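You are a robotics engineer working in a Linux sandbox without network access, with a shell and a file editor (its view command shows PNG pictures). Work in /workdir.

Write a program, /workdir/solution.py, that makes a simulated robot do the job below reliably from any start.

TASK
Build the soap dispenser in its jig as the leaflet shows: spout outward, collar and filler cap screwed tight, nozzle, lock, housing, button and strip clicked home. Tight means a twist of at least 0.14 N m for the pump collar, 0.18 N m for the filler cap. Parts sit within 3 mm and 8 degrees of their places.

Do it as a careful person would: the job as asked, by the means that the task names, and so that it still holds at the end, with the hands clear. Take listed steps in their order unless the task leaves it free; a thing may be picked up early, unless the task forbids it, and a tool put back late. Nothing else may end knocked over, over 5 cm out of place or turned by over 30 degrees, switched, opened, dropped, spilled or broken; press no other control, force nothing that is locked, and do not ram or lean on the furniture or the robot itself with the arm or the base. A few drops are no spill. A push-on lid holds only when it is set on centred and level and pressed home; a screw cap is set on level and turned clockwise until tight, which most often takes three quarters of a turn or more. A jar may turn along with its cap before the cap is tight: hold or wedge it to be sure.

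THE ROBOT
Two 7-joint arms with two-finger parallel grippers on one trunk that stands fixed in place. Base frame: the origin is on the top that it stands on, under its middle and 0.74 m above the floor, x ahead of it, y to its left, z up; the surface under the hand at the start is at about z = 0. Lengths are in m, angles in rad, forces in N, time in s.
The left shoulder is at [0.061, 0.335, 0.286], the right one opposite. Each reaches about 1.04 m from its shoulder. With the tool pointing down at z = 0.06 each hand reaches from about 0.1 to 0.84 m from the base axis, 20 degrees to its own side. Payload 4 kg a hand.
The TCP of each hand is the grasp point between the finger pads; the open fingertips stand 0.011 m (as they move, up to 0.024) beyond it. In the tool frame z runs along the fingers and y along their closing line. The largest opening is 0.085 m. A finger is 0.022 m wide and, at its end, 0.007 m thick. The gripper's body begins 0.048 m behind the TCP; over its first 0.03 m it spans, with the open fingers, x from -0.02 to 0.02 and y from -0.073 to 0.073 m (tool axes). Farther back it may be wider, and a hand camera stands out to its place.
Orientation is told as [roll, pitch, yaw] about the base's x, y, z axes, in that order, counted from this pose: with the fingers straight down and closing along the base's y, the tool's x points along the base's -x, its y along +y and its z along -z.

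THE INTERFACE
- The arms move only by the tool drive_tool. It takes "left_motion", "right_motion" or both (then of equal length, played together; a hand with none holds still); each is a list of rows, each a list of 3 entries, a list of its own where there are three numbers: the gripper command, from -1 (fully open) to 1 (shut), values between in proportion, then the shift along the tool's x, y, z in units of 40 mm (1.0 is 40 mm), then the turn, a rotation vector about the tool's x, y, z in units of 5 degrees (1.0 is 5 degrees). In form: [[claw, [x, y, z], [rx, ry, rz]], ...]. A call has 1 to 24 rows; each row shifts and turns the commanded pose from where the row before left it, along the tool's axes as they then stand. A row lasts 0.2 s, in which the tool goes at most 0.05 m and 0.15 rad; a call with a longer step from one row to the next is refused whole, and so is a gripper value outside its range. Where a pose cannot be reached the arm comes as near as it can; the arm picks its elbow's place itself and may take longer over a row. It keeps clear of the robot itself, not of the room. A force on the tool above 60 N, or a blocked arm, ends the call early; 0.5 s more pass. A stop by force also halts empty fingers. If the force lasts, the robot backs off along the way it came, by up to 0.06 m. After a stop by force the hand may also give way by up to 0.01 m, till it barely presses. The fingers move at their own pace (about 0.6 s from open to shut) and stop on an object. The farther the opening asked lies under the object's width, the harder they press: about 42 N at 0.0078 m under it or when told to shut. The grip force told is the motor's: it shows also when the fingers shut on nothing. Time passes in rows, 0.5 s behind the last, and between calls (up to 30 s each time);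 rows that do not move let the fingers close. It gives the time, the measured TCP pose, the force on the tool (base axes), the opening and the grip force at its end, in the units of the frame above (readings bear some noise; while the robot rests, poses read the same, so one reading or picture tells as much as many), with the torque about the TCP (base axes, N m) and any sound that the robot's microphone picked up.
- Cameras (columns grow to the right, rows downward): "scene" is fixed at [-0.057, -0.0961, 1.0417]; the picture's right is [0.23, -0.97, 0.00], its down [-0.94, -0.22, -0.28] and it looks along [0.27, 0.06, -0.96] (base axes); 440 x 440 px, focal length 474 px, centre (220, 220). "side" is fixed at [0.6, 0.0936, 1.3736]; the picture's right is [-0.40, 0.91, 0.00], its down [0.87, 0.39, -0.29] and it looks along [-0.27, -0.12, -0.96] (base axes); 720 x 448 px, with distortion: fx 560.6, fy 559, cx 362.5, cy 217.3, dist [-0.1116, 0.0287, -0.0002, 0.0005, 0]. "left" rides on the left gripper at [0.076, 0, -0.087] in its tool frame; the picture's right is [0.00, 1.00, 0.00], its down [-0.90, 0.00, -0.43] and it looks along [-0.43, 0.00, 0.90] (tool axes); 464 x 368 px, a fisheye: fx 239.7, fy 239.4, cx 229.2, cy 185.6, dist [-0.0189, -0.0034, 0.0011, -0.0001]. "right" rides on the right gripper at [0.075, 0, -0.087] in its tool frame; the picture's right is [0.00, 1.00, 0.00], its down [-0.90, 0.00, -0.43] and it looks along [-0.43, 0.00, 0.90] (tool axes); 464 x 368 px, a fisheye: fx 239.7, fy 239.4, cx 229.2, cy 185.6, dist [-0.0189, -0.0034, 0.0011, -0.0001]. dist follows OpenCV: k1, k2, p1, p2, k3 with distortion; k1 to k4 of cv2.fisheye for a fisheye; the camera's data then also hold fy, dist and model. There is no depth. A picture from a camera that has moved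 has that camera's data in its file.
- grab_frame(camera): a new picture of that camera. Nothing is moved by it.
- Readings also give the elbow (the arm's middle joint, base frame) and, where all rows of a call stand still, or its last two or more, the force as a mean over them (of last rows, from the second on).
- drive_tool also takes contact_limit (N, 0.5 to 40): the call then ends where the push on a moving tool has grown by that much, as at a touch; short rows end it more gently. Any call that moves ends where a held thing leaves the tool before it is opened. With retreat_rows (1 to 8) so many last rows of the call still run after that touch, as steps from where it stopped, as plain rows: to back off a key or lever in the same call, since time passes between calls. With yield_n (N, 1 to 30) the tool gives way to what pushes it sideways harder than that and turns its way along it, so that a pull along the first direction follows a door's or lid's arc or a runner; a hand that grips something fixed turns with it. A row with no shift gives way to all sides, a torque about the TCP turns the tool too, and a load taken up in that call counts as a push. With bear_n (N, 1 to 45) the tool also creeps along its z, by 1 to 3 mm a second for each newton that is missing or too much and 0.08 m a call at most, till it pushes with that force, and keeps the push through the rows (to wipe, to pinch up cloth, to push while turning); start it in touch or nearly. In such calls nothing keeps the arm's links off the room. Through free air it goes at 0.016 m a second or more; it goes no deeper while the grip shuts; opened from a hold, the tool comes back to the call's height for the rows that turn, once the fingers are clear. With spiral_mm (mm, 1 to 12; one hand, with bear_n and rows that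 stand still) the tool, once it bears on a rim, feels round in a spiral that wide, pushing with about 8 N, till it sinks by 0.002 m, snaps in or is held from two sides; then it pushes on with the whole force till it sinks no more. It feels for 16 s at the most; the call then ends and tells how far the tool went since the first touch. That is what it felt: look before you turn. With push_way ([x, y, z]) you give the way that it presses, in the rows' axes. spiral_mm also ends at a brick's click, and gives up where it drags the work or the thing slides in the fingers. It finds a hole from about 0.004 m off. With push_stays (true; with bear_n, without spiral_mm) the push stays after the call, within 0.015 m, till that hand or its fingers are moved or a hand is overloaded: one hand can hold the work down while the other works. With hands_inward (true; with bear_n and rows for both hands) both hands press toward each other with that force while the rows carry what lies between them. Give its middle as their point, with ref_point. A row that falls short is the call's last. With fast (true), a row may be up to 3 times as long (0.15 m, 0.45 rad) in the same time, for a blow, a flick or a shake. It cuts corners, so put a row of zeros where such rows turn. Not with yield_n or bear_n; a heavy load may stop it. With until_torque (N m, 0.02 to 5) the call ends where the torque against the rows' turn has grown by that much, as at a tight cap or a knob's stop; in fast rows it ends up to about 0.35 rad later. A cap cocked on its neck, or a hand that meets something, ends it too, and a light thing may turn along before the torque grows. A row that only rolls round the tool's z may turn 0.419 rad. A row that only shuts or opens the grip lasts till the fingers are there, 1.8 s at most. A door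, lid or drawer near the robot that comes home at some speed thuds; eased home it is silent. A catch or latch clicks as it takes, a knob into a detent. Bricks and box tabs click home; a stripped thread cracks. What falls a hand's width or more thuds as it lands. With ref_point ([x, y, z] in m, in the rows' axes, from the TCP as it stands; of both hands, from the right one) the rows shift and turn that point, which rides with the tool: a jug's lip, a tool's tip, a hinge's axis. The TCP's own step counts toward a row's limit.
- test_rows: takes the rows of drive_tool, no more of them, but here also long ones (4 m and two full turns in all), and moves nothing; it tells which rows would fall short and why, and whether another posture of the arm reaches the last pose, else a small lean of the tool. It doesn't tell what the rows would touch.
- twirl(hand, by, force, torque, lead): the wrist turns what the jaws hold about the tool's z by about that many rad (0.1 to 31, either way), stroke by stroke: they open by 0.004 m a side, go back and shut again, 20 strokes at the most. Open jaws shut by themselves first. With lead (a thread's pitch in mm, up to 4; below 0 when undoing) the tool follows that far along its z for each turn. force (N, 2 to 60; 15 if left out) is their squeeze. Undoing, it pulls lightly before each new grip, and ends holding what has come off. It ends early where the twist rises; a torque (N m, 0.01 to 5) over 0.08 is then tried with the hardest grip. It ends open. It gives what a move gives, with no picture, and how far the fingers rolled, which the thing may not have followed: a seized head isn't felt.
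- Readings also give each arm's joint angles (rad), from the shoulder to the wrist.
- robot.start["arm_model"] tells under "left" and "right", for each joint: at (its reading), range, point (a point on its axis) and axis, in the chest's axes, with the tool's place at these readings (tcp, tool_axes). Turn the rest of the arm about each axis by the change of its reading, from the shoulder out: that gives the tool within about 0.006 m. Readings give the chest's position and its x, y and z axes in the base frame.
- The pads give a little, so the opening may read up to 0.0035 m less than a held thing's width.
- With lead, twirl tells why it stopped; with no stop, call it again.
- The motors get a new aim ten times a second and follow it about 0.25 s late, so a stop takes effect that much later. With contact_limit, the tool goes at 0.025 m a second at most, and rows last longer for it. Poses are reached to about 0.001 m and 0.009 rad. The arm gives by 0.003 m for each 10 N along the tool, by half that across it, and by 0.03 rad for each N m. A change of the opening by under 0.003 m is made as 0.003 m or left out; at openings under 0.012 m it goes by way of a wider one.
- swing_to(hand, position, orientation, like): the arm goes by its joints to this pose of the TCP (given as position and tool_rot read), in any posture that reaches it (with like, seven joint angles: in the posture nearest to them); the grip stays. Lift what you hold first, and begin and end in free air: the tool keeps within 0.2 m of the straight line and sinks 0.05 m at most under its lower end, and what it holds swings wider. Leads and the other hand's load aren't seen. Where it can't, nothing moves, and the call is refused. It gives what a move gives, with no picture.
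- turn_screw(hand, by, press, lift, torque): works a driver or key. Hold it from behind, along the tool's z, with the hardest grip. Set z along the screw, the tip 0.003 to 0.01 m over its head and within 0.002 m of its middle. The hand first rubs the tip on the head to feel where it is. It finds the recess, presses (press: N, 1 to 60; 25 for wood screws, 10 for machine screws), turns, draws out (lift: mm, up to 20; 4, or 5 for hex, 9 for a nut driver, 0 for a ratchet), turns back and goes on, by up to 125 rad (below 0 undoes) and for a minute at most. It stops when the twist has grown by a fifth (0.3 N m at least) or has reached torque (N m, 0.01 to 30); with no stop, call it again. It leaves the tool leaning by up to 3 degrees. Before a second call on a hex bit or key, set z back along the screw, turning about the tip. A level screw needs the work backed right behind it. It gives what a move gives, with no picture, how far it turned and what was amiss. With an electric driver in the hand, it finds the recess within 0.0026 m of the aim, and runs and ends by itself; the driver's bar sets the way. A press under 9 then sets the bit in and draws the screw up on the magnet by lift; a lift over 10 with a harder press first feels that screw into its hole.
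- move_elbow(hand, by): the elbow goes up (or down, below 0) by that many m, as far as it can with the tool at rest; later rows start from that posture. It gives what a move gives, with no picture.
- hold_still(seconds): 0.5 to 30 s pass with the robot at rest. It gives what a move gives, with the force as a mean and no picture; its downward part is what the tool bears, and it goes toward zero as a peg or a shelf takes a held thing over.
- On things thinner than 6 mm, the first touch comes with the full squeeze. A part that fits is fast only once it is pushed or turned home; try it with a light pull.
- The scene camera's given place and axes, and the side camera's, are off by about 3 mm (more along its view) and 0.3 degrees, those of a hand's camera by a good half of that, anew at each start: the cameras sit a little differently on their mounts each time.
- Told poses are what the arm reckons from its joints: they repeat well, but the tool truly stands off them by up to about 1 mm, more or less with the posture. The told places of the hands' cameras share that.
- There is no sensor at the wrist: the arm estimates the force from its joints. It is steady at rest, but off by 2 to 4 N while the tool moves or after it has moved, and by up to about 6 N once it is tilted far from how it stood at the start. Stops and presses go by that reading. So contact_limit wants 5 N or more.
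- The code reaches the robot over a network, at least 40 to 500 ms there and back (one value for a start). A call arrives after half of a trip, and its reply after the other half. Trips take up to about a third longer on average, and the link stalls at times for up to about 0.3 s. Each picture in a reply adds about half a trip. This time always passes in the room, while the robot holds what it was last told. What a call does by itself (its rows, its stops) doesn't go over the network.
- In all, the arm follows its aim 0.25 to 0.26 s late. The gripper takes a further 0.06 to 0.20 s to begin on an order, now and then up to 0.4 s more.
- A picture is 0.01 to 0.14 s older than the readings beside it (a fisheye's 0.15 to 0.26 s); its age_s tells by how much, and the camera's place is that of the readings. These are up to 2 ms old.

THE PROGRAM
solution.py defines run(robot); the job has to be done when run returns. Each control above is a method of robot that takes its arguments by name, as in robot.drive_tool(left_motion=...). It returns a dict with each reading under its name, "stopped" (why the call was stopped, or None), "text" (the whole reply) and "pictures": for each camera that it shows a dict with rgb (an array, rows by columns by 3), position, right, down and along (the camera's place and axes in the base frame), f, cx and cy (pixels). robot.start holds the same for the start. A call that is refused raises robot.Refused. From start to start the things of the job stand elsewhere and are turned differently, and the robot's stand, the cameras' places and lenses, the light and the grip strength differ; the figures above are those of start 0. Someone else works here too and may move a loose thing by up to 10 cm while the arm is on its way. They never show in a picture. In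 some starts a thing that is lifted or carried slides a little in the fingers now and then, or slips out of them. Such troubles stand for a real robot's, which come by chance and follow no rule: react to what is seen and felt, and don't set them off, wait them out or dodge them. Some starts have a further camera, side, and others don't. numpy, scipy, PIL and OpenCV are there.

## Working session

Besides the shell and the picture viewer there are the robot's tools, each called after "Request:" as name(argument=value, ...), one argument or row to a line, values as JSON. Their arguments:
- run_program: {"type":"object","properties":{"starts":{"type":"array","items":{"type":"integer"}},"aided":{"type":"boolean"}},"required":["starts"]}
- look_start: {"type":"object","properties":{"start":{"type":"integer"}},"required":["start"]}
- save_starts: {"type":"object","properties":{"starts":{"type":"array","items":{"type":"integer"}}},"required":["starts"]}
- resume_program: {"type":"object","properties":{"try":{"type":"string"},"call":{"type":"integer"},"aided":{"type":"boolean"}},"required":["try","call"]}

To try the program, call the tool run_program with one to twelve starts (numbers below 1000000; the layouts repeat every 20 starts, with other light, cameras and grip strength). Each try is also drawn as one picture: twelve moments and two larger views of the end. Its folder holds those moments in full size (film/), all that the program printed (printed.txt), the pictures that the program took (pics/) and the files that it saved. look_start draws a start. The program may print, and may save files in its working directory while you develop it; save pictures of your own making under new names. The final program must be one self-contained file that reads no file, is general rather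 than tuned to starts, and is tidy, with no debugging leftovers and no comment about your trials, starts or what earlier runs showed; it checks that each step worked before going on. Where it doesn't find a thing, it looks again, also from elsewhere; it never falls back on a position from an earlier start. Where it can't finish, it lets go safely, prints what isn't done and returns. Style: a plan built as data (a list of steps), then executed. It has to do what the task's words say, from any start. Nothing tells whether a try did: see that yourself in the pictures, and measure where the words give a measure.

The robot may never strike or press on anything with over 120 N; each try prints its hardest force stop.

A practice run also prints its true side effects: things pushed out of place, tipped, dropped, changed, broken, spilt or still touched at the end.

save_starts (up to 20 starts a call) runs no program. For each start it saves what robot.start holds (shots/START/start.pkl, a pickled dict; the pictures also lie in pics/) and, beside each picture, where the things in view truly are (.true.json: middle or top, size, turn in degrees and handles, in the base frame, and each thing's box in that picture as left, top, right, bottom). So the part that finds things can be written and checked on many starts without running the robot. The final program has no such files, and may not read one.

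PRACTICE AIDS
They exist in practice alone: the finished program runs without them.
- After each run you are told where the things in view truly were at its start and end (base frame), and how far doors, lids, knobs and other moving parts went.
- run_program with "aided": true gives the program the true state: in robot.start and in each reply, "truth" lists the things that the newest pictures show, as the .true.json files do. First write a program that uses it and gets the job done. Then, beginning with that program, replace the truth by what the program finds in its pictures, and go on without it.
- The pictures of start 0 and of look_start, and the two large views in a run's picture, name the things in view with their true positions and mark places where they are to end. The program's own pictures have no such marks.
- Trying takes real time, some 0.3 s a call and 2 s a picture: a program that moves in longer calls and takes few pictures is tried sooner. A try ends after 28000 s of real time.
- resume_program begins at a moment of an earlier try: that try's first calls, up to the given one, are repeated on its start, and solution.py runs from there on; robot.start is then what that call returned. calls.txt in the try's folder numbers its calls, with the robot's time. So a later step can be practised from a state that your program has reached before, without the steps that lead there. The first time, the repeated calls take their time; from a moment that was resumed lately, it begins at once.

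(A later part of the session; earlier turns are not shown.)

Request:
run_program(
  starts=[300,301,303,304,305,307,308,309,313,315,317,319],
  aided=true,
)

```text
start 300: the program ran to its end; ended at 2602 s after 1337 calls; force stops 0; side effects: none; picture: runs/030_start300/film.png
truly, at the start (base frame, m): pump body middle [0.218, -0.02, 0.02], turned -31.0 degrees; check valve middle [0.219, 0.149, 0.011], turned -120.0 degrees; pump spring middle [0.464, 0.053, 0.011], turned -167.0 degrees; blue piston middle [0.46, 0.148, 0.02], turned 69.0 degrees; tank seal middle [0.286, -0.347, 0.005], turned -14.0 degrees; soap tank middle [0.394, -0.316, 0.028], turned 88.0 degrees; filler sieve middle [0.135, -0.109, 0.011], turned 161.0 degrees; pump collar middle [0.242, 0.051, 0.007], turned -132.0 degrees; soap nozzle middle [0.371, 0.204, 0.006], turned 105.0 degrees; lock barrel middle [0.311, 0.231, 0.009], turned 124.0 degrees; pump housing middle [0.303, 0.305, 0.024], turned -139.0 degrees; push button middle [0.521, 0.17, 0.008], turned -31.0 degrees; filler cap middle [0.292, -0.29, 0.009], turned 78.0 degrees; front strip middle [0.194, -0.316, 0.006], turned -49.0 degrees; leaflet middle [0.641, -0.152, 0.133], turned -90.0 degrees; back plate middle [0.366, -0.07, 0.024], turned -90.0 degrees
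truly, at the end (base frame, m): pump body middle [0.366, 0.0, 0.034], turned 1.0 degrees; check valve middle [0.366, 0.001, 0.029], turned 77.0 degrees; pump spring middle [0.366, 0.001, 0.033], turned -157.0 degrees; blue piston middle [0.366, 0.0, 0.063], turned 110.0 degrees; tank seal middle [0.366, -0.059, 0.019], turned -18.0 degrees; soap tank middle [0.366, -0.102, 0.052], turned -89.0 degrees; filler sieve middle [0.366, -0.143, 0.077], turned 163.0 degrees; pump collar middle [0.366, 0.0, 0.05], turned -128.0 degrees; soap nozzle middle [0.365, 0.049, 0.027], turned -90.0 degrees; lock barrel middle [0.367, -0.182, 0.03], turned 105.0 degrees; pump housing middle [0.366, 0.001, 0.038], turned -180.0 degrees; push button middle [0.366, 0.0, 0.08], turned -30.0 degrees; filler cap middle [0.367, -0.143, 0.081], turned -114.0 degrees; front strip middle [0.366, -0.079, 0.07], turned -90.0 degrees; pressure gauge middle [0.396, -0.51, 0.026], turned -90.0 degrees
lock barrel: INJECTED
soap nozzle: INJECTED
check valve: INJECTED
check valve: it slipped in the fingers
blue piston: INJECTED
pump collar: the fingers did not close on it as expected
soap tank: it slipped in the fingers
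soap tank: INJECTED
The dispenser is built.

start 301: the program ran to its end; ended at 2501 s after 1302 calls; force stops 0; side effects: none; picture: runs/030_start301/film.png
truly, at the start (base frame, m): pump body middle [0.266, 0.34, 0.02], turned -52.0 degrees; check valve middle [0.257, -0.079, 0.011], turned 90.0 degrees; pump spring middle [0.308, 0.055, 0.011], turned -13.0 degrees; blue piston middle [0.29, 0.27, 0.02], turned 24.0 degrees; tank seal middle [0.515, -0.363, 0.005], turned -66.0 degrees; soap tank middle [0.485, -0.258, 0.028], turned 171.0 degrees; filler sieve middle [0.342, -0.228, 0.011], turned -23.0 degrees; pump collar middle [0.519, 0.023, 0.007], turned -77.0 degrees; soap nozzle middle [0.323, 0.318, 0.006], turned 168.0 degrees; lock barrel middle [0.279, -0.187, 0.009], turned -111.0 degrees; pump housing middle [0.498, 0.236, 0.024], turned -99.0 degrees; push button middle [0.546, 0.106, 0.008], turned -172.0 degrees; filler cap middle [0.276, -0.017, 0.009], turned 2.0 degrees; front strip middle [0.526, -0.082, 0.006], turned 133.0 degrees; back plate middle [0.416, -0.02, 0.024], turned -90.0 degrees; leaflet middle [0.691, 0.007, 0.133], turned -92.0 degrees
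truly, at the end (base frame, m): pump body middle [0.415, 0.05, 0.034], turned -90.0 degrees; check valve middle [0.416, 0.05, 0.029], turned 88.0 degrees; pump spring middle [0.416, 0.05, 0.033], turned -19.0 degrees; blue piston middle [0.415, 0.05, 0.063], turned 56.0 degrees; tank seal middle [0.416, -0.009, 0.019], turned -65.0 degrees; soap tank middle [0.416, -0.052, 0.052], turned -90.0 degrees; filler sieve middle [0.416, -0.093, 0.077], turned -14.0 degrees; pump collar middle [0.415, 0.05, 0.05], turned -77.0 degrees; soap nozzle middle [0.416, 0.099, 0.027], turned -91.0 degrees; lock barrel middle [0.417, -0.133, 0.03], turned 60.0 degrees; pump housing middle [0.416, 0.05, 0.038], turned -90.0 degrees; push button middle [0.415, 0.05, 0.08], turned 142.0 degrees; filler cap middle [0.416, -0.093, 0.081], turned 172.0 degrees; front strip middle [0.416, -0.029, 0.07], turned 90.0 degrees; pressure gauge middle [0.446, -0.46, 0.026], turned -90.0 degrees; hose tail middle [0.346, -0.435, 0.02], turned -90.0 degrees
soap nozzle: INJECTED
pump body: INJECTED
blue piston: INJECTED
filler cap: INJECTED
The dispenser is built.

start 303: the program ran to its end; ended at 2537 s after 1159 calls; force stops 0; side effects: none; picture: runs/030_start303/film.png
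truly, at the start (base frame, m): pump body middle [0.273, 0.165, 0.02], turned -104.0 degrees; check valve middle [0.44, -0.106, 0.011], turned 67.0 degrees; pump spring middle [0.454, 0.125, 0.011], turned -45.0 degrees; blue piston middle [0.51, -0.103, 0.02], turned 27.0 degrees; tank seal middle [0.155, -0.24, 0.005], turned -44.0 degrees; soap tank middle [0.287, -0.34, 0.028], turned 55.0 degrees; filler sieve middle [0.188, -0.184, 0.011], turned 19.0 degrees; pump collar middle [0.278, 0.241, 0.007], turned 80.0 degrees; soap nozzle middle [0.497, 0.177, 0.006], turned -120.0 degrees; lock barrel middle [0.492, -0.194, 0.009], turned 156.0 degrees; pump housing middle [0.351, 0.164, 0.024], turned 70.0 degrees; push button middle [0.144, 0.252, 0.008], turned 91.0 degrees; filler cap middle [0.155, -0.077, 0.009], turned -167.0 degrees; front strip middle [0.398, -0.421, 0.006], turned -149.0 degrees; back plate middle [0.366, -0.07, 0.024], turned -90.0 degrees; leaflet middle [0.643, -0.095, 0.133], turned -91.0 degrees
truly, at the end (base frame, m): pump body middle [0.366, 0.0, 0.034], turned -90.0 degrees; check valve middle [0.366, 0.0, 0.029], turned 154.0 degrees; pump spring middle [0.366, 0.001, 0.033], turned -52.0 degrees; blue piston middle [0.366, 0.0, 0.063], turned -51.0 degrees; tank seal middle [0.366, -0.059, 0.019], turned -19.0 degrees; soap tank middle [0.366, -0.103, 0.052], turned -90.0 degrees; filler sieve middle [0.366, -0.144, 0.077], turned 18.0 degrees; pump collar middle [0.366, 0.0, 0.05], turned 100.0 degrees; soap nozzle middle [0.366, 0.049, 0.027], turned -92.0 degrees; lock barrel middle [0.366, -0.183, 0.03], turned 75.0 degrees; pump housing middle [0.366, 0.0, 0.038], turned 90.0 degrees; push button middle [0.366,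 0.0, 0.08], turned 136.0 degrees; filler cap middle [0.366, -0.144, 0.081], turned -2.0 degrees; front strip middle [0.366, -0.08, 0.07], turned -90.0 degrees; pressure gauge middle [0.396, -0.51, 0.026], turned -90.0 degrees
tank seal: it slipped in the fingers
soap nozzle: INJECTED
pump body: INJECTED
blue piston: INJECTED
soap tank: INJECTED
filler sieve: INJECTED
The dispenser is built.

start 304: the program ran to its end; ended at 2341 s after 1202 calls; force stops 0; side effects: none; picture: runs/030_start304/film.png
truly, at the start (base frame, m): pump body middle [0.47, 0.311, 0.02], turned -128.0 degrees; check valve middle [0.365, 0.298, 0.011], turned -87.0 degrees; pump spring middle [0.501, 0.006, 0.011], turned -75.0 degrees; blue piston middle [0.229, 0.384, 0.02], turned 109.0 degrees; tank seal middle [0.154, 0.012, 0.005], turned -84.0 degrees; soap tank middle [0.241, 0.033, 0.028], turned 104.0 degrees; filler sieve middle [0.307, -0.139, 0.011], turned 93.0 degrees; pump collar middle [0.334, 0.348, 0.007], turned 93.0 degrees; soap nozzle middle [0.543, 0.277, 0.006], turned 45.0 degrees; lock barrel middle [0.372, -0.131, 0.009], turned -116.0 degrees; pump housing middle [0.547, 0.153, 0.024], turned 24.0 degrees; push button middle [0.173, 0.289, 0.008], turned 87.0 degrees; filler cap middle [0.276, 0.167, 0.009], turned -107.0 degrees; front strip middle [0.539, -0.183, 0.006], turned 11.0 degrees; back plate middle [0.416, 0.08, 0.024], turned -90.0 degrees; leaflet middle [0.699, 0.063, 0.133], turned -89.0 degrees
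truly, at the end (base frame, m): pump body middle [0.416, 0.15, 0.034], turned -180.0 degrees; check valve middle [0.416, 0.15, 0.029], turned -85.0 degrees; pump spring middle [0.415, 0.149, 0.033], turned -73.0 degrees; blue piston middle [0.416, 0.15, 0.063], turned 72.0 degrees; tank seal middle [0.416, 0.091, 0.019], turned -126.0 degrees; soap tank middle [0.416, 0.047, 0.052], turned -90.0 degrees; filler sieve middle [0.416, 0.006, 0.077], turned 74.0 degrees; pump collar middle [0.416, 0.15, 0.05], turned 91.0 degrees; soap nozzle middle [0.415, 0.199, 0.027], turned -89.0 degrees; lock barrel middle [0.416, -0.033, 0.03], turned -121.0 degrees; pump housing middle [0.416, 0.15, 0.038], turned 1.0 degrees; push button middle [0.416, 0.15, 0.08], turned 132.0 degrees; filler cap middle [0.416, 0.006, 0.081], turned -38.0 degrees; front strip middle [0.416, 0.07, 0.07], turned 90.0 degrees; pressure gauge middle [0.446, -0.36, 0.026], turned -90.0 degrees; hose tail middle [0.346, -0.393, 0.02], turned -90.0 degrees
blue piston: INJECTED
blue piston: it slipped in the fingers
pump housing: INJECTED
pump housing: it seems to have shifted in the fingers
soap tank: INJECTED
front strip: the fingers did not close on it as expected
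filler sieve: INJECTED
filler cap: it slipped in the fingers
The dispenser is built.

start 305: the program ran to its end; ended at 3519 s after 1623 calls; force stops 0; side effects: none; picture: runs/030_start305/film.png
truly, at the start (base frame, m): pump body middle [0.369, 0.371, 0.02], turned -65.0 degrees; check valve middle [0.171, 0.061, 0.011], turned -47.0 degrees; pump spring middle [0.155, -0.009, 0.011], turned -87.0 degrees; blue piston middle [0.365, 0.31, 0.02], turned 50.0 degrees; tank seal middle [0.106, 0.133, 0.005], turned 83.0 degrees; soap tank middle [0.212, -0.274, 0.028], turned -54.0 degrees; filler sieve middle [0.07, -0.196, 0.011], turned 148.0 degrees; pump collar middle [0.055, 0.131, 0.007], turned 59.0 degrees; soap nozzle middle [0.163, 0.157, 0.006], turned -128.0 degrees; lock barrel middle [0.142, -0.052, 0.009], turned -159.0 degrees; pump housing middle [0.16, 0.272, 0.024], turned 19.0 degrees; push button middle [0.225, 0.393, 0.008], turned 99.0 degrees; filler cap middle [0.061, -0.072, 0.009], turned -179.0 degrees; front strip middle [0.095, -0.139, 0.006], turned -13.0 degrees; leaflet middle [0.48, -0.082, 0.133], turned -103.0 degrees; back plate middle [0.266, 0.03, 0.024], turned -90.0 degrees
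truly, at the end (base frame, m): pump body middle [0.265, 0.1, 0.034], turned -90.0 degrees; check valve middle [0.265, 0.1, 0.029], turned -52.0 degrees; pump spring middle [0.266, 0.1, 0.033], turned -47.0 degrees; blue piston middle [0.265, 0.1, 0.063], turned 51.0 degrees; tank seal middle [0.266, 0.04, 0.019], turned 67.0 degrees; soap tank middle [0.266, -0.003, 0.052], turned -90.0 degrees; filler sieve middle [0.266, -0.044, 0.077], turned 153.0 degrees; pump collar middle [0.265, 0.1, 0.05], turned -138.0 degrees; soap nozzle middle [0.266, 0.149, 0.027], turned -91.0 degrees; lock barrel middle [0.266, -0.083, 0.03], turned 54.0 degrees; pump housing middle [0.266, 0.1, 0.038], turned 0.0 degrees; push button middle [0.265, 0.1, 0.08], turned 56.0 degrees; filler cap middle [0.266, -0.044, 0.081], turned -4.0 degrees; front strip middle [0.265, 0.02, 0.07], turned -89.0 degrees; pressure gauge middle [0.296, -0.41, 0.026], turned -90.0 degrees
tank seal: INJECTED
soap nozzle: INJECTED
soap nozzle: there is no clear way for the right hand
pump collar: INJECTED
soap tank: INJECTED
front strip: INJECTED
front strip: it slipped in the fingers
filler cap: INJECTED
The dispenser is built.

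start 307: the program ran to its end; ended at 2720 s after 1382 calls; force stops 0; side effects: none; picture: runs/030_start307/film.png
truly, at the start (base frame, m): pump body middle [0.366, 0.23, 0.02], turned -120.0 degrees; check valve middle [0.339, 0.086, 0.011], turned 73.0 degrees; pump spring middle [0.457, 0.282, 0.011], turned 167.0 degrees; blue piston middle [0.538, 0.184, 0.02], turned -126.0 degrees; tank seal middle [0.528, -0.162, 0.005], turned 149.0 degrees; soap tank middle [0.484, -0.286, 0.028], turned -1.0 degrees; filler sieve middle [0.259, -0.267, 0.011], turned -64.0 degrees; pump collar middle [0.512, 0.271, 0.007], turned 120.0 degrees; soap nozzle middle [0.254, 0.187, 0.006], turned -22.0 degrees; lock barrel middle [0.547, 0.028, 0.009], turned -62.0 degrees; pump housing middle [0.342, 0.305, 0.024], turned 81.0 degrees; push button middle [0.534, 0.34, 0.008], turned 31.0 degrees; filler cap middle [0.242, -0.106, 0.009], turned -89.0 degrees; front strip middle [0.286, -0.195, 0.006], turned 70.0 degrees; pressure gauge middle [0.446, -0.41, 0.026], turned -90.0 degrees; hose tail middle [0.346, -0.385, 0.02], turned -90.0 degrees
truly, at the end (base frame, m): pump body middle [0.415, 0.101, 0.034], turned -90.0 degrees; check valve middle [0.415, 0.1, 0.029], turned 81.0 degrees; blue piston middle [0.415, 0.1, 0.063], turned -124.0 degrees; tank seal middle [0.416, 0.04, 0.019], turned 138.0 degrees; soap tank middle [0.416, -0.002, 0.052], turned -89.0 degrees; filler sieve middle [0.417, -0.042, 0.077], turned 1.0 degrees; pump collar middle [0.415, 0.101, 0.05], turned 120.0 degrees; soap nozzle middle [0.415, 0.149, 0.027], turned -91.0 degrees; lock barrel middle [0.416, -0.083, 0.03], turned -104.0 degrees; pump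 housing middle [0.416, 0.101, 0.038], turned 90.0 degrees; push button middle [0.415, 0.1, 0.08], turned 31.0 degrees; filler cap middle [0.416, -0.043, 0.081], turned 76.0 degrees; front strip middle [0.416, 0.021, 0.07], turned 90.0 degrees; pressure gauge middle [0.446, -0.41, 0.026], turned -90.0 degrees; hose tail middle [0.346, -0.385, 0.02], turned -90.0 degrees; hose tail middle [0.346, -0.443, 0.02], turned -90.0 degrees
tank seal: INJECTED
soap nozzle: INJECTED
check valve: INJECTED
pump spring: it slipped in the fingers
pump spring: INJECTED
pump housing: it seems to have shifted in the fingers
front strip: it slipped in the fingers
filler sieve: INJECTED
filler sieve: it slipped in the fingers
filler sieve: it slipped in the fingers
The dispenser is built.

start 308: the program ran to its end; ended at 2226 s after 1190 calls; force stops 0; side effects: none; picture: runs/030_start308/film.png
truly, at the start (base frame, m): pump body middle [0.079, 0.241, 0.02], turned 80.0 degrees; check valve middle [0.406, 0.131, 0.011], turned 158.0 degrees; pump spring middle [0.227, -0.048, 0.011], turned -117.0 degrees; blue piston middle [0.445, 0.078, 0.02], turned 67.0 degrees; tank seal middle [0.438, -0.144, 0.005], turned 96.0 degrees; soap tank middle [0.147, -0.105, 0.028], turned 69.0 degrees; filler sieve middle [0.051, -0.224, 0.011], turned 113.0 degrees; pump collar middle [0.221, 0.231, 0.007], turned 20.0 degrees; soap nozzle middle [0.32, 0.2, 0.006], turned -32.0 degrees; lock barrel middle [0.453, -0.232, 0.009], turned 0.0 degrees; pump housing middle [0.1, 0.036, 0.024], turned 7.0 degrees; push button middle [0.365, 0.277, 0.008], turned -80.0 degrees; filler cap middle [0.315, -0.321, 0.009], turned -110.0 degrees; front strip middle [0.433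, -0.047, 0.006], turned -162.0 degrees; leaflet middle [0.587, 0.013, 0.133], turned -90.0 degrees; pressure gauge middle [0.346, -0.46, 0.026], turned -90.0 degrees
truly, at the end (base frame, m): pump body middle [0.315, 0.051, 0.034], turned -180.0 degrees; check valve middle [0.316, 0.051, 0.029], turned 157.0 degrees; pump spring middle [0.316, 0.051, 0.033], turned 159.0 degrees; blue piston middle [0.315, 0.05, 0.063], turned 69.0 degrees; tank seal middle [0.316, -0.009, 0.019], turned 94.0 degrees; soap tank middle [0.315, -0.052, 0.052], turned -90.0 degrees; filler sieve middle [0.315, -0.093, 0.077], turned 145.0 degrees; pump collar middle [0.315, 0.051, 0.05], turned 19.0 degrees; soap nozzle middle [0.315, 0.099, 0.027], turned -90.0 degrees; lock barrel middle [0.316, -0.132, 0.031], turned 170.0 degrees; pump housing middle [0.315, 0.05, 0.038], turned 0.0 degrees; push button middle [0.315, 0.05, 0.08], turned -80.0 degrees; filler cap middle [0.316, -0.093, 0.081], turned 57.0 degrees; front strip middle [0.315, -0.03, 0.07], turned -90.0 degrees; pressure gauge middle [0.346, -0.46, 0.026], turned -90.0 degrees
lock barrel: INJECTED
soap nozzle: INJECTED
pump spring: INJECTED
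pump housing: INJECTED
soap tank: INJECTED
The dispenser is built.

start 309: the program ran to its end; ended at 3213 s after 1536 calls; force stops 0; side effects: none; picture: runs/030_start309/film.png
truly, at the start (base frame, m): pump body middle [0.075, 0.123, 0.02], turned 84.0 degrees; check valve middle [0.166, 0.095, 0.011], turned -4.0 degrees; pump spring middle [0.159, 0.3, 0.011], turned -122.0 degrees; blue piston middle [0.169, -0.189, 0.02], turned -163.0 degrees; tank seal middle [0.413, 0.07, 0.005], turned -62.0 degrees; soap tank middle [0.233, -0.281, 0.028], turned -51.0 degrees; filler sieve middle [0.412, -0.106, 0.011], turned 103.0 degrees; pump collar middle [0.12, 0.044, 0.007], turned 145.0 degrees; soap nozzle middle [0.263, 0.277, 0.006], turned 117.0 degrees; lock barrel middle [0.177, -0.073, 0.009], turned 95.0 degrees; pump housing middle [0.417, 0.261, 0.024], turned 100.0 degrees; push button middle [0.303, 0.37, 0.008], turned -115.0 degrees; filler cap middle [0.414, 0.009, 0.009], turned -157.0 degrees; front strip middle [0.139, -0.14, 0.006], turned -174.0 degrees; leaflet middle [0.576, -0.028, 0.133], turned -93.0 degrees; pressure gauge middle [0.346, -0.41, 0.026], turned -90.0 degrees
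truly, at the end (base frame, m): pump body middle [0.315, 0.1, 0.034], turned 90.0 degrees; check valve middle [0.316, 0.1, 0.029], turned -13.0 degrees; pump spring middle [0.316, 0.1, 0.033], turned -98.0 degrees; blue piston middle [0.316, 0.1, 0.063], turned 148.0 degrees; tank seal middle [0.316, 0.04, 0.019], turned -59.0 degrees; soap tank middle [0.316, -0.002, 0.052], turned -89.0 degrees; filler sieve middle [0.316, -0.043, 0.077], turned 103.0 degrees; pump collar middle [0.315, 0.1, 0.05], turned 146.0 degrees; soap nozzle middle [0.315, 0.149, 0.027], turned -89.0 degrees; lock barrel middle [0.317, -0.083, 0.03], turned -138.0 degrees; pump housing middle [0.316, 0.1, 0.038], turned 90.0 degrees; push button middle [0.316, 0.1, 0.08], turned -107.0 degrees; filler cap middle [0.316, -0.043, 0.081], turned -32.0 degrees; front strip middle [0.316, 0.02, 0.07], turned -90.0 degrees; pressure gauge middle [0.346, -0.41, 0.026], turned -90.0 degrees
lock barrel: INJECTED
soap nozzle: it slipped in the fingers
pump body: INJECTED
check valve: INJECTED
pump spring: it slipped in the fingers
blue piston: it slipped in the fingers
blue piston: it slipped in the fingers
blue piston: INJECTED
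push button: INJECTED
soap tank: INJECTED
front strip: INJECTED
The dispenser is built.

start 313: the program ran to its end; ended at 2208 s after 1021 calls; force stops 0; side effects: none; picture: runs/030_start313/film.png
truly, at the start (base frame, m): pump body middle [0.239, 0.164, 0.02], turned 34.0 degrees; check valve middle [0.137, 0.164, 0.011], turned 49.0 degrees; pump spring middle [0.336, -0.104, 0.011], turned -84.0 degrees; blue piston middle [0.513, 0.171, 0.02], turned 167.0 degrees; tank seal middle [0.297, 0.019, 0.005], turned -69.0 degrees; soap tank middle [0.54, -0.042, 0.028], turned 90.0 degrees; filler sieve middle [0.262, 0.072, 0.011], turned 43.0 degrees; pump collar middle [0.3, 0.139, 0.007], turned 167.0 degrees; soap nozzle middle [0.388, 0.274, 0.006], turned -26.0 degrees; lock barrel middle [0.349, 0.019, 0.009], turned 80.0 degrees; pump housing middle [0.329, 0.376, 0.024], turned 116.0 degrees; push button middle [0.167, 0.337, 0.008], turned -77.0 degrees; filler cap middle [0.569, -0.19, 0.009], turned 84.0 degrees; front strip middle [0.169, -0.046, 0.006], turned -75.0 degrees; back plate middle [0.416, 0.08, 0.024], turned -90.0 degrees; pressure gauge middle [0.446, -0.36, 0.026], turned -90.0 degrees
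truly, at the end (base frame, m): pump body middle [0.415, 0.15, 0.034], turned 0.0 degrees; check valve middle [0.416, 0.15, 0.029], turned 52.0 degrees; pump spring middle [0.416, 0.149, 0.033], turned -96.0 degrees; blue piston middle [0.416, 0.15, 0.063], turned 161.0 degrees; tank seal middle [0.416, 0.091, 0.019], turned -70.0 degrees; soap tank middle [0.416, 0.047, 0.052], turned -90.0 degrees; filler sieve middle [0.416, 0.006, 0.077], turned 119.0 degrees; pump collar middle [0.415, 0.15, 0.05], turned 166.0 degrees; soap nozzle middle [0.415, 0.199, 0.027], turned -89.0 degrees; lock barrel middle [0.416, -0.033, 0.03], turned 20.0 degrees; pump housing middle [0.416, 0.15, 0.038], turned 90.0 degrees; push button middle [0.416, 0.15, 0.08], turned -31.0 degrees; filler cap middle [0.416, 0.006, 0.081], turned -102.0 degrees; front strip middle [0.416, 0.07, 0.07], turned -90.0 degrees; pressure gauge middle [0.446, -0.36, 0.026], turned -90.0 degrees; hose tail middle [0.346, -0.393, 0.02], turned -90.0 degrees
soap nozzle: INJECTED
pump body: the fingers did not close on it as expected
pump housing: INJECTED
filler sieve: INJECTED
filler cap: INJECTED
The dispenser is built.

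start 315: the program ran to its end; ended at 2945 s after 1371 calls; force stops 0; side effects: none; picture: runs/030_start315/film.png
truly, at the start (base frame, m): pump body middle [0.481, 0.056, 0.02], turned 55.0 degrees; check valve middle [0.397, 0.283, 0.011], turned 143.0 degrees; pump spring middle [0.256, 0.274, 0.011], turned -100.0 degrees; blue piston middle [0.459, 0.184, 0.02], turned -61.0 degrees; tank seal middle [0.289, -0.164, 0.005], turned 153.0 degrees; soap tank middle [0.454, -0.137, 0.028], turned 101.0 degrees; filler sieve middle [0.154, -0.128, 0.011], turned 60.0 degrees; pump collar middle [0.494, 0.247, 0.007], turned -160.0 degrees; soap nozzle middle [0.316, 0.293, 0.006], turned -121.0 degrees; lock barrel middle [0.191, -0.206, 0.009], turned -140.0 degrees; pump housing middle [0.154, -0.006, 0.024], turned -117.0 degrees; push button middle [0.317, 0.48, 0.008], turned -59.0 degrees; filler cap middle [0.552, -0.262, 0.009], turned -52.0 degrees; front strip middle [0.283, -0.099, 0.006], turned -4.0 degrees; pressure gauge middle [0.396, -0.36, 0.026], turned -90.0 degrees; hose tail middle [0.296, -0.335, 0.02], turned -90.0 degrees
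truly, at the end (base frame, m): pump body middle [0.365, 0.151, 0.034], turned 90.0 degrees; check valve middle [0.366, 0.151, 0.029], turned -22.0 degrees; pump spring middle [0.366, 0.15, 0.033], turned 7.0 degrees; blue piston middle [0.365, 0.15, 0.063], turned -58.0 degrees; tank seal middle [0.366, 0.091, 0.019], turned 156.0 degrees; soap tank middle [0.366, 0.048, 0.052], turned -90.0 degrees; filler sieve middle [0.366, 0.007, 0.077], turned 38.0 degrees; pump collar middle [0.365, 0.151, 0.05], turned -175.0 degrees; soap nozzle middle [0.365, 0.199, 0.028], turned -90.0 degrees; lock barrel middle [0.367, -0.033, 0.03], turned -90.0 degrees; pump housing middle [0.366, 0.151, 0.038], turned -180.0 degrees; push button middle [0.365, 0.15, 0.08], turned -58.0 degrees; filler cap middle [0.366, 0.007, 0.081], turned 112.0 degrees; front strip middle [0.366, 0.071, 0.07], turned -90.0 degrees; pressure gauge middle [0.396, -0.36, 0.026], turned -90.0 degrees; leaflet middle [0.64, -0.64, 0.133], turned -90.0 degrees
soap nozzle: INJECTED
check valve: INJECTED
pump spring: it seems to have shifted in the fingers
pump spring: it seems to have shifted in the fingers
pump spring: INJECTED
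pump collar: the fingers did not close on it as expected
pump collar: INJECTED
soap tank: INJECTED
soap tank: it seems to have shifted in the fingers
front strip: INJECTED
filler sieve: INJECTED
The dispenser is built.

start 317: the program ran to its end; ended at 2601 s after 1310 calls; force stops 0; side effects: none; picture: runs/030_start317/film.png
truly, at the start (base frame, m): pump body middle [0.514, 0.116, 0.02], turned -7.0 degrees; check valve middle [0.37, 0.472, 0.011], turned 94.0 degrees; pump spring middle [0.538, 0.032, 0.011], turned 162.0 degrees; blue piston middle [0.479, 0.329, 0.02], turned 38.0 degrees; tank seal middle [0.304, 0.057, 0.005], turned 12.0 degrees; soap tank middle [0.321, -0.168, 0.028], turned -106.0 degrees; filler sieve middle [0.194, -0.088, 0.011], turned -91.0 degrees; pump collar middle [0.274, 0.354, 0.007], turned 90.0 degrees; soap nozzle middle [0.596, 0.379, 0.006], turned -179.0 degrees; lock barrel middle [0.524, -0.14, 0.009], turned 39.0 degrees; pump housing middle [0.293, 0.214, 0.024], turned -29.0 degrees; push button middle [0.314, 0.418, 0.008], turned 165.0 degrees; filler cap middle [0.448, -0.26, 0.009], turned -117.0 degrees; front strip middle [0.526, -0.051, 0.006], turned 81.0 degrees; back plate middle [0.416, 0.08, 0.024], turned -90.0 degrees; leaflet middle [0.676, 0.09, 0.133], turned -89.0 degrees
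truly, at the end (base frame, m): pump body middle [0.415, 0.15, 0.034], turned 0.0 degrees; check valve middle [0.415, 0.15, 0.029], turned 106.0 degrees; pump spring middle [0.415, 0.15, 0.033], turned 167.0 degrees; blue piston middle [0.415, 0.15, 0.063], turned 35.0 degrees; tank seal middle [0.416, 0.091, 0.019], turned -27.0 degrees; soap tank middle [0.416, 0.048, 0.052], turned -90.0 degrees; filler sieve middle [0.416, 0.007, 0.077], turned -92.0 degrees; pump collar middle [0.415, 0.15, 0.05], turned 90.0 degrees; soap nozzle middle [0.416, 0.199, 0.027], turned -92.0 degrees; lock barrel middle [0.416, -0.032, 0.03], turned 59.0 degrees; pump housing middle [0.416, 0.151, 0.038], turned -90.0 degrees; push button middle [0.415, 0.15, 0.08], turned 173.0 degrees; filler cap middle [0.416, 0.007, 0.081], turned 57.0 degrees; front strip middle [0.416, 0.071, 0.07], turned 90.0 degrees; pressure gauge middle [0.446, -0.36, 0.026], turned -90.0 degrees; hose tail middle [0.346, -0.393, 0.02], turned -90.0 degrees
tank seal: INJECTED
tank seal: the fingers did not close on it as expected
soap nozzle: INJECTED
soap nozzle: it slipped in the fingers
pump body: it does not go into its seat
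check valve: INJECTED
pump spring: INJECTED
pump housing: INJECTED
push button: INJECTED
soap tank: INJECTED
filler cap: INJECTED
The dispenser is built.

start 319: the program ran to its end; ended at 1915 s after 1007 calls; force stops 0; side effects: none; picture: runs/030_start319/film.png
truly, at the start (base frame, m): pump body middle [0.512, 0.031, 0.02], turned -46.0 degrees; check valve middle [0.283, 0.285, 0.011], turned 27.0 degrees; pump spring middle [0.545, -0.079, 0.011], turned 170.0 degrees; blue piston middle [0.331, -0.036, 0.02], turned -50.0 degrees; tank seal middle [0.413, 0.186, 0.005], turned 74.0 degrees; soap tank middle [0.524, -0.366, 0.028], turned -24.0 degrees; filler sieve middle [0.219, -0.209, 0.011], turned -157.0 degrees; pump collar middle [0.237, -0.003, 0.007], turned 51.0 degrees; soap nozzle middle [0.271, 0.168, 0.006], turned -51.0 degrees; lock barrel middle [0.523, -0.135, 0.009], turned -135.0 degrees; pump housing middle [0.435, 0.342, 0.024], turned 95.0 degrees; push button middle [0.511, 0.32, 0.008], turned -22.0 degrees; filler cap middle [0.274, -0.278, 0.009], turned -30.0 degrees; front strip middle [0.488, -0.239, 0.006], turned -18.0 degrees; pressure gauge middle [0.446, -0.46, 0.026], turned -90.0 degrees; back plate middle [0.416, -0.02, 0.024], turned -90.0 degrees
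truly, at the end (base frame, m): pump body middle [0.415, 0.051, 0.034], turned -90.0 degrees; check valve middle [0.415, 0.051, 0.029], turned 31.0 degrees; pump spring middle [0.416, 0.051, 0.033], turned 158.0 degrees; blue piston middle [0.415, 0.05, 0.063], turned -53.0 degrees; tank seal middle [0.416, -0.01, 0.019], turned 76.0 degrees; soap tank middle [0.416, -0.052, 0.052], turned -90.0 degrees; filler sieve middle [0.416, -0.094, 0.077], turned -158.0 degrees; pump collar middle [0.415, 0.051, 0.05], turned 53.0 degrees; soap nozzle middle [0.415, 0.099, 0.027], turned -90.0 degrees; lock barrel middle [0.416, -0.133, 0.03], turned -106.0 degrees; pump housing middle [0.416, 0.051, 0.038], turned 90.0 degrees; push button middle [0.415, 0.05, 0.08], turned -22.0 degrees; filler cap middle [0.416, -0.093, 0.081], turned -179.0 degrees; front strip middle [0.416, -0.03, 0.07], turned -90.0 degrees; pressure gauge middle [0.446, -0.46, 0.026], turned -90.0 degrees; hose tail middle [0.346, -0.435, 0.02], turned -90.0 degrees
soap nozzle: INJECTED
pump body: INJECTED
pump spring: INJECTED
pump housing: INJECTED
filler cap: INJECTED
The dispenser is built.
```

```bash
cd /workdir && cat /tmp/mall.txt | tail -30; cat build.sh; ls src dev; wc -l src/*
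```

```text
== 0 ok   t 906 calls 554 cpu 53 barrel:r L20/58 g15; nozzle:l L35/55 g58; strip:r L35/35 g46
== 1 ok   t 879 calls 548 cpu 56 barrel:r L45/41 g35; nozzle:l L20/20 g13; nozzle:l L45/45 g37
== 2 ok   t 966 calls 583 cpu 207 barrel:r L35/51 g21; nozzle:l L35/55 g16; body:r L35/35 g23; collar:l L35/35 g60
== 3 ok   t 958 calls 582 cpu 144 seal:r L35/35 g30; barrel:r L10/58 g20; nozzle:r L35/55 g25; valve:r g5; button:l L35/35 g29
== 4 ok   t 915 calls 592 cpu 99 barrel:l L20/58 g27; nozzle:l L0/0 g27; nozzle:l L20/58 g25; piston:l L20/20 g63; button:l L35/35 g31
== 5 ok   t 1199 calls 758 cpu 334 seal:l L10/10 g12; barrel:l L20/58 g11; nozzle:l L20/20 g29; nozzle:r L20/58 g28; collar:l L35/35 g51; housing:l L35/35 g29; button:l L20/20 g90; tank:l L2
== 6 ok   t 1181 calls 737 cpu 109 seal:r L20/20 g28; barrel:r L10/58 g34; nozzle:r L0/0 g44; nozzle:l L0/0 g42; nozzle:l L20/58 g21; spring:l L35/35 g28; housing:l L20/20 g49; button:l L20/
== 7 ok   t 816 calls 517 cpu 27 barrel:l L20/58 g25; nozzle:l L20/58 g69
== 8 ok   t 1033 calls 633 cpu 44 barrel:r L10/58 g40; nozzle:l L10/10 g40; nozzle:l L20/58 g33; body:l L45/45 g10; housing:r L20/20 g33; sieve:r L35/35 g28
== 9 ok   t 963 calls 621 cpu 51 barrel:l L20/58 g22; nozzle:l L35/55 g43; body:l L35/35 g38; spring:l L35/35 g27; collar:l L20/20 g48; button:l L10/10 g120
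== 10 ok   t 888 calls 549 cpu 45 barrel:r L20/58 g38; nozzle:l L20/20 g103; nozzle:r L35/55 g56
== 11 ok   t 962 calls 601 cpu 56 barrel:l L20/58 g13; nozzle:l L35/35 g43; nozzle:r L20/58 g18; tank:r L35/35 g53; cap:r L20/20 g16
== 12 ok   t 975 calls 609 cpu 148 barrel:l L20/58 g93; nozzle:l L45/45 g7; button:l L20/20 g49; tank:l L10/10 g59; cap:l L35/35 g35
== 13 ok   t 910 calls 575 cpu 220 barrel:l L0/0 g2; barrel:l L20/58 g19; nozzle:l L35/55 g17; button:l L35/35 g20
== 14 ok   t 885 calls 548 cpu 81 barrel:l L20/58 g28; nozzle:l L20/58 g56; collar:l g5; button:l L35/35 g13
== 15 ok   t 922 calls 555 cpu 81 barrel:l L35/51 g40; nozzle:l L10/10 g23; nozzle:r L20/58 g29
== 16 ok   t 864 calls 526 cpu 47 barrel:l L10/58 g16; nozzle:l L20/58 g10
== 17 ok   t 845 calls 523 cpu 68 barrel:l L35/51 g35; nozzle:l L45/45 g80
== 18 ok   t 860 calls 547 cpu 36 barrel:l L20/58 g16; nozzle:l L0/0 g36; nozzle:l L20/58 g26
== 19 ok   t 919 calls 554 cpu 45 barrel:l L20/58 g17; nozzle:l L10/10 g68; nozzle:l L35/55 g64
#!/bin/bash
# dev build: with logs;  "final": without
cd /workdir
if [ "$1" = final ]; then cat src/*.py | grep -vE "^\s*(log\(|trace = \[\]|trace\.append)" > solution.py
else cat src/*.py dev/hooks.py $@ > solution.py; fi
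python3 -m py_compile solution.py && wc -l solution.py
dev:
aid.py
avg.py
base.py
cam.py
case.py
data.py
e1.py
e2.py
e3.py
e4.py
e5.py
e6.py
e7.py
e8.py
e9.py
ed.py
fitdev.py
fitjig.py
fitjig2.py
hooks.py
inject.py
jigs.txt
kin.py
lg.sh
lib6.py
m18.pkl
mall.sh
merits.py
mock.py
mover.py
moves.py
refine.py
sheet.py
shots.py
slides.py
solids.py
src_023
stats.py
t18.py
testfind.py
truth.py
truthpose.py
vis.py

src:
a_geometry.py
b_arm.py
c_drive.py
d_shapes.py
e_camera.py
f_parts.py
g_bench.py
h_find.py
i_move.py
j_grip.py
k_scout.py
l_work.py
m_plan.py
   118 src/a_geometry.py
   156 src/b_arm.py
   124 src/c_drive.py
   157 src/d_shapes.py
   216 src/e_camera.py
   119 src/f_parts.py
    64 src/g_bench.py
   375 src/h_find.py
   201 src/i_move.py
   204 src/j_grip.py
   240 src/k_scout.py
   259 src/l_work.py
    30 src/m_plan.py
  2263 total
```

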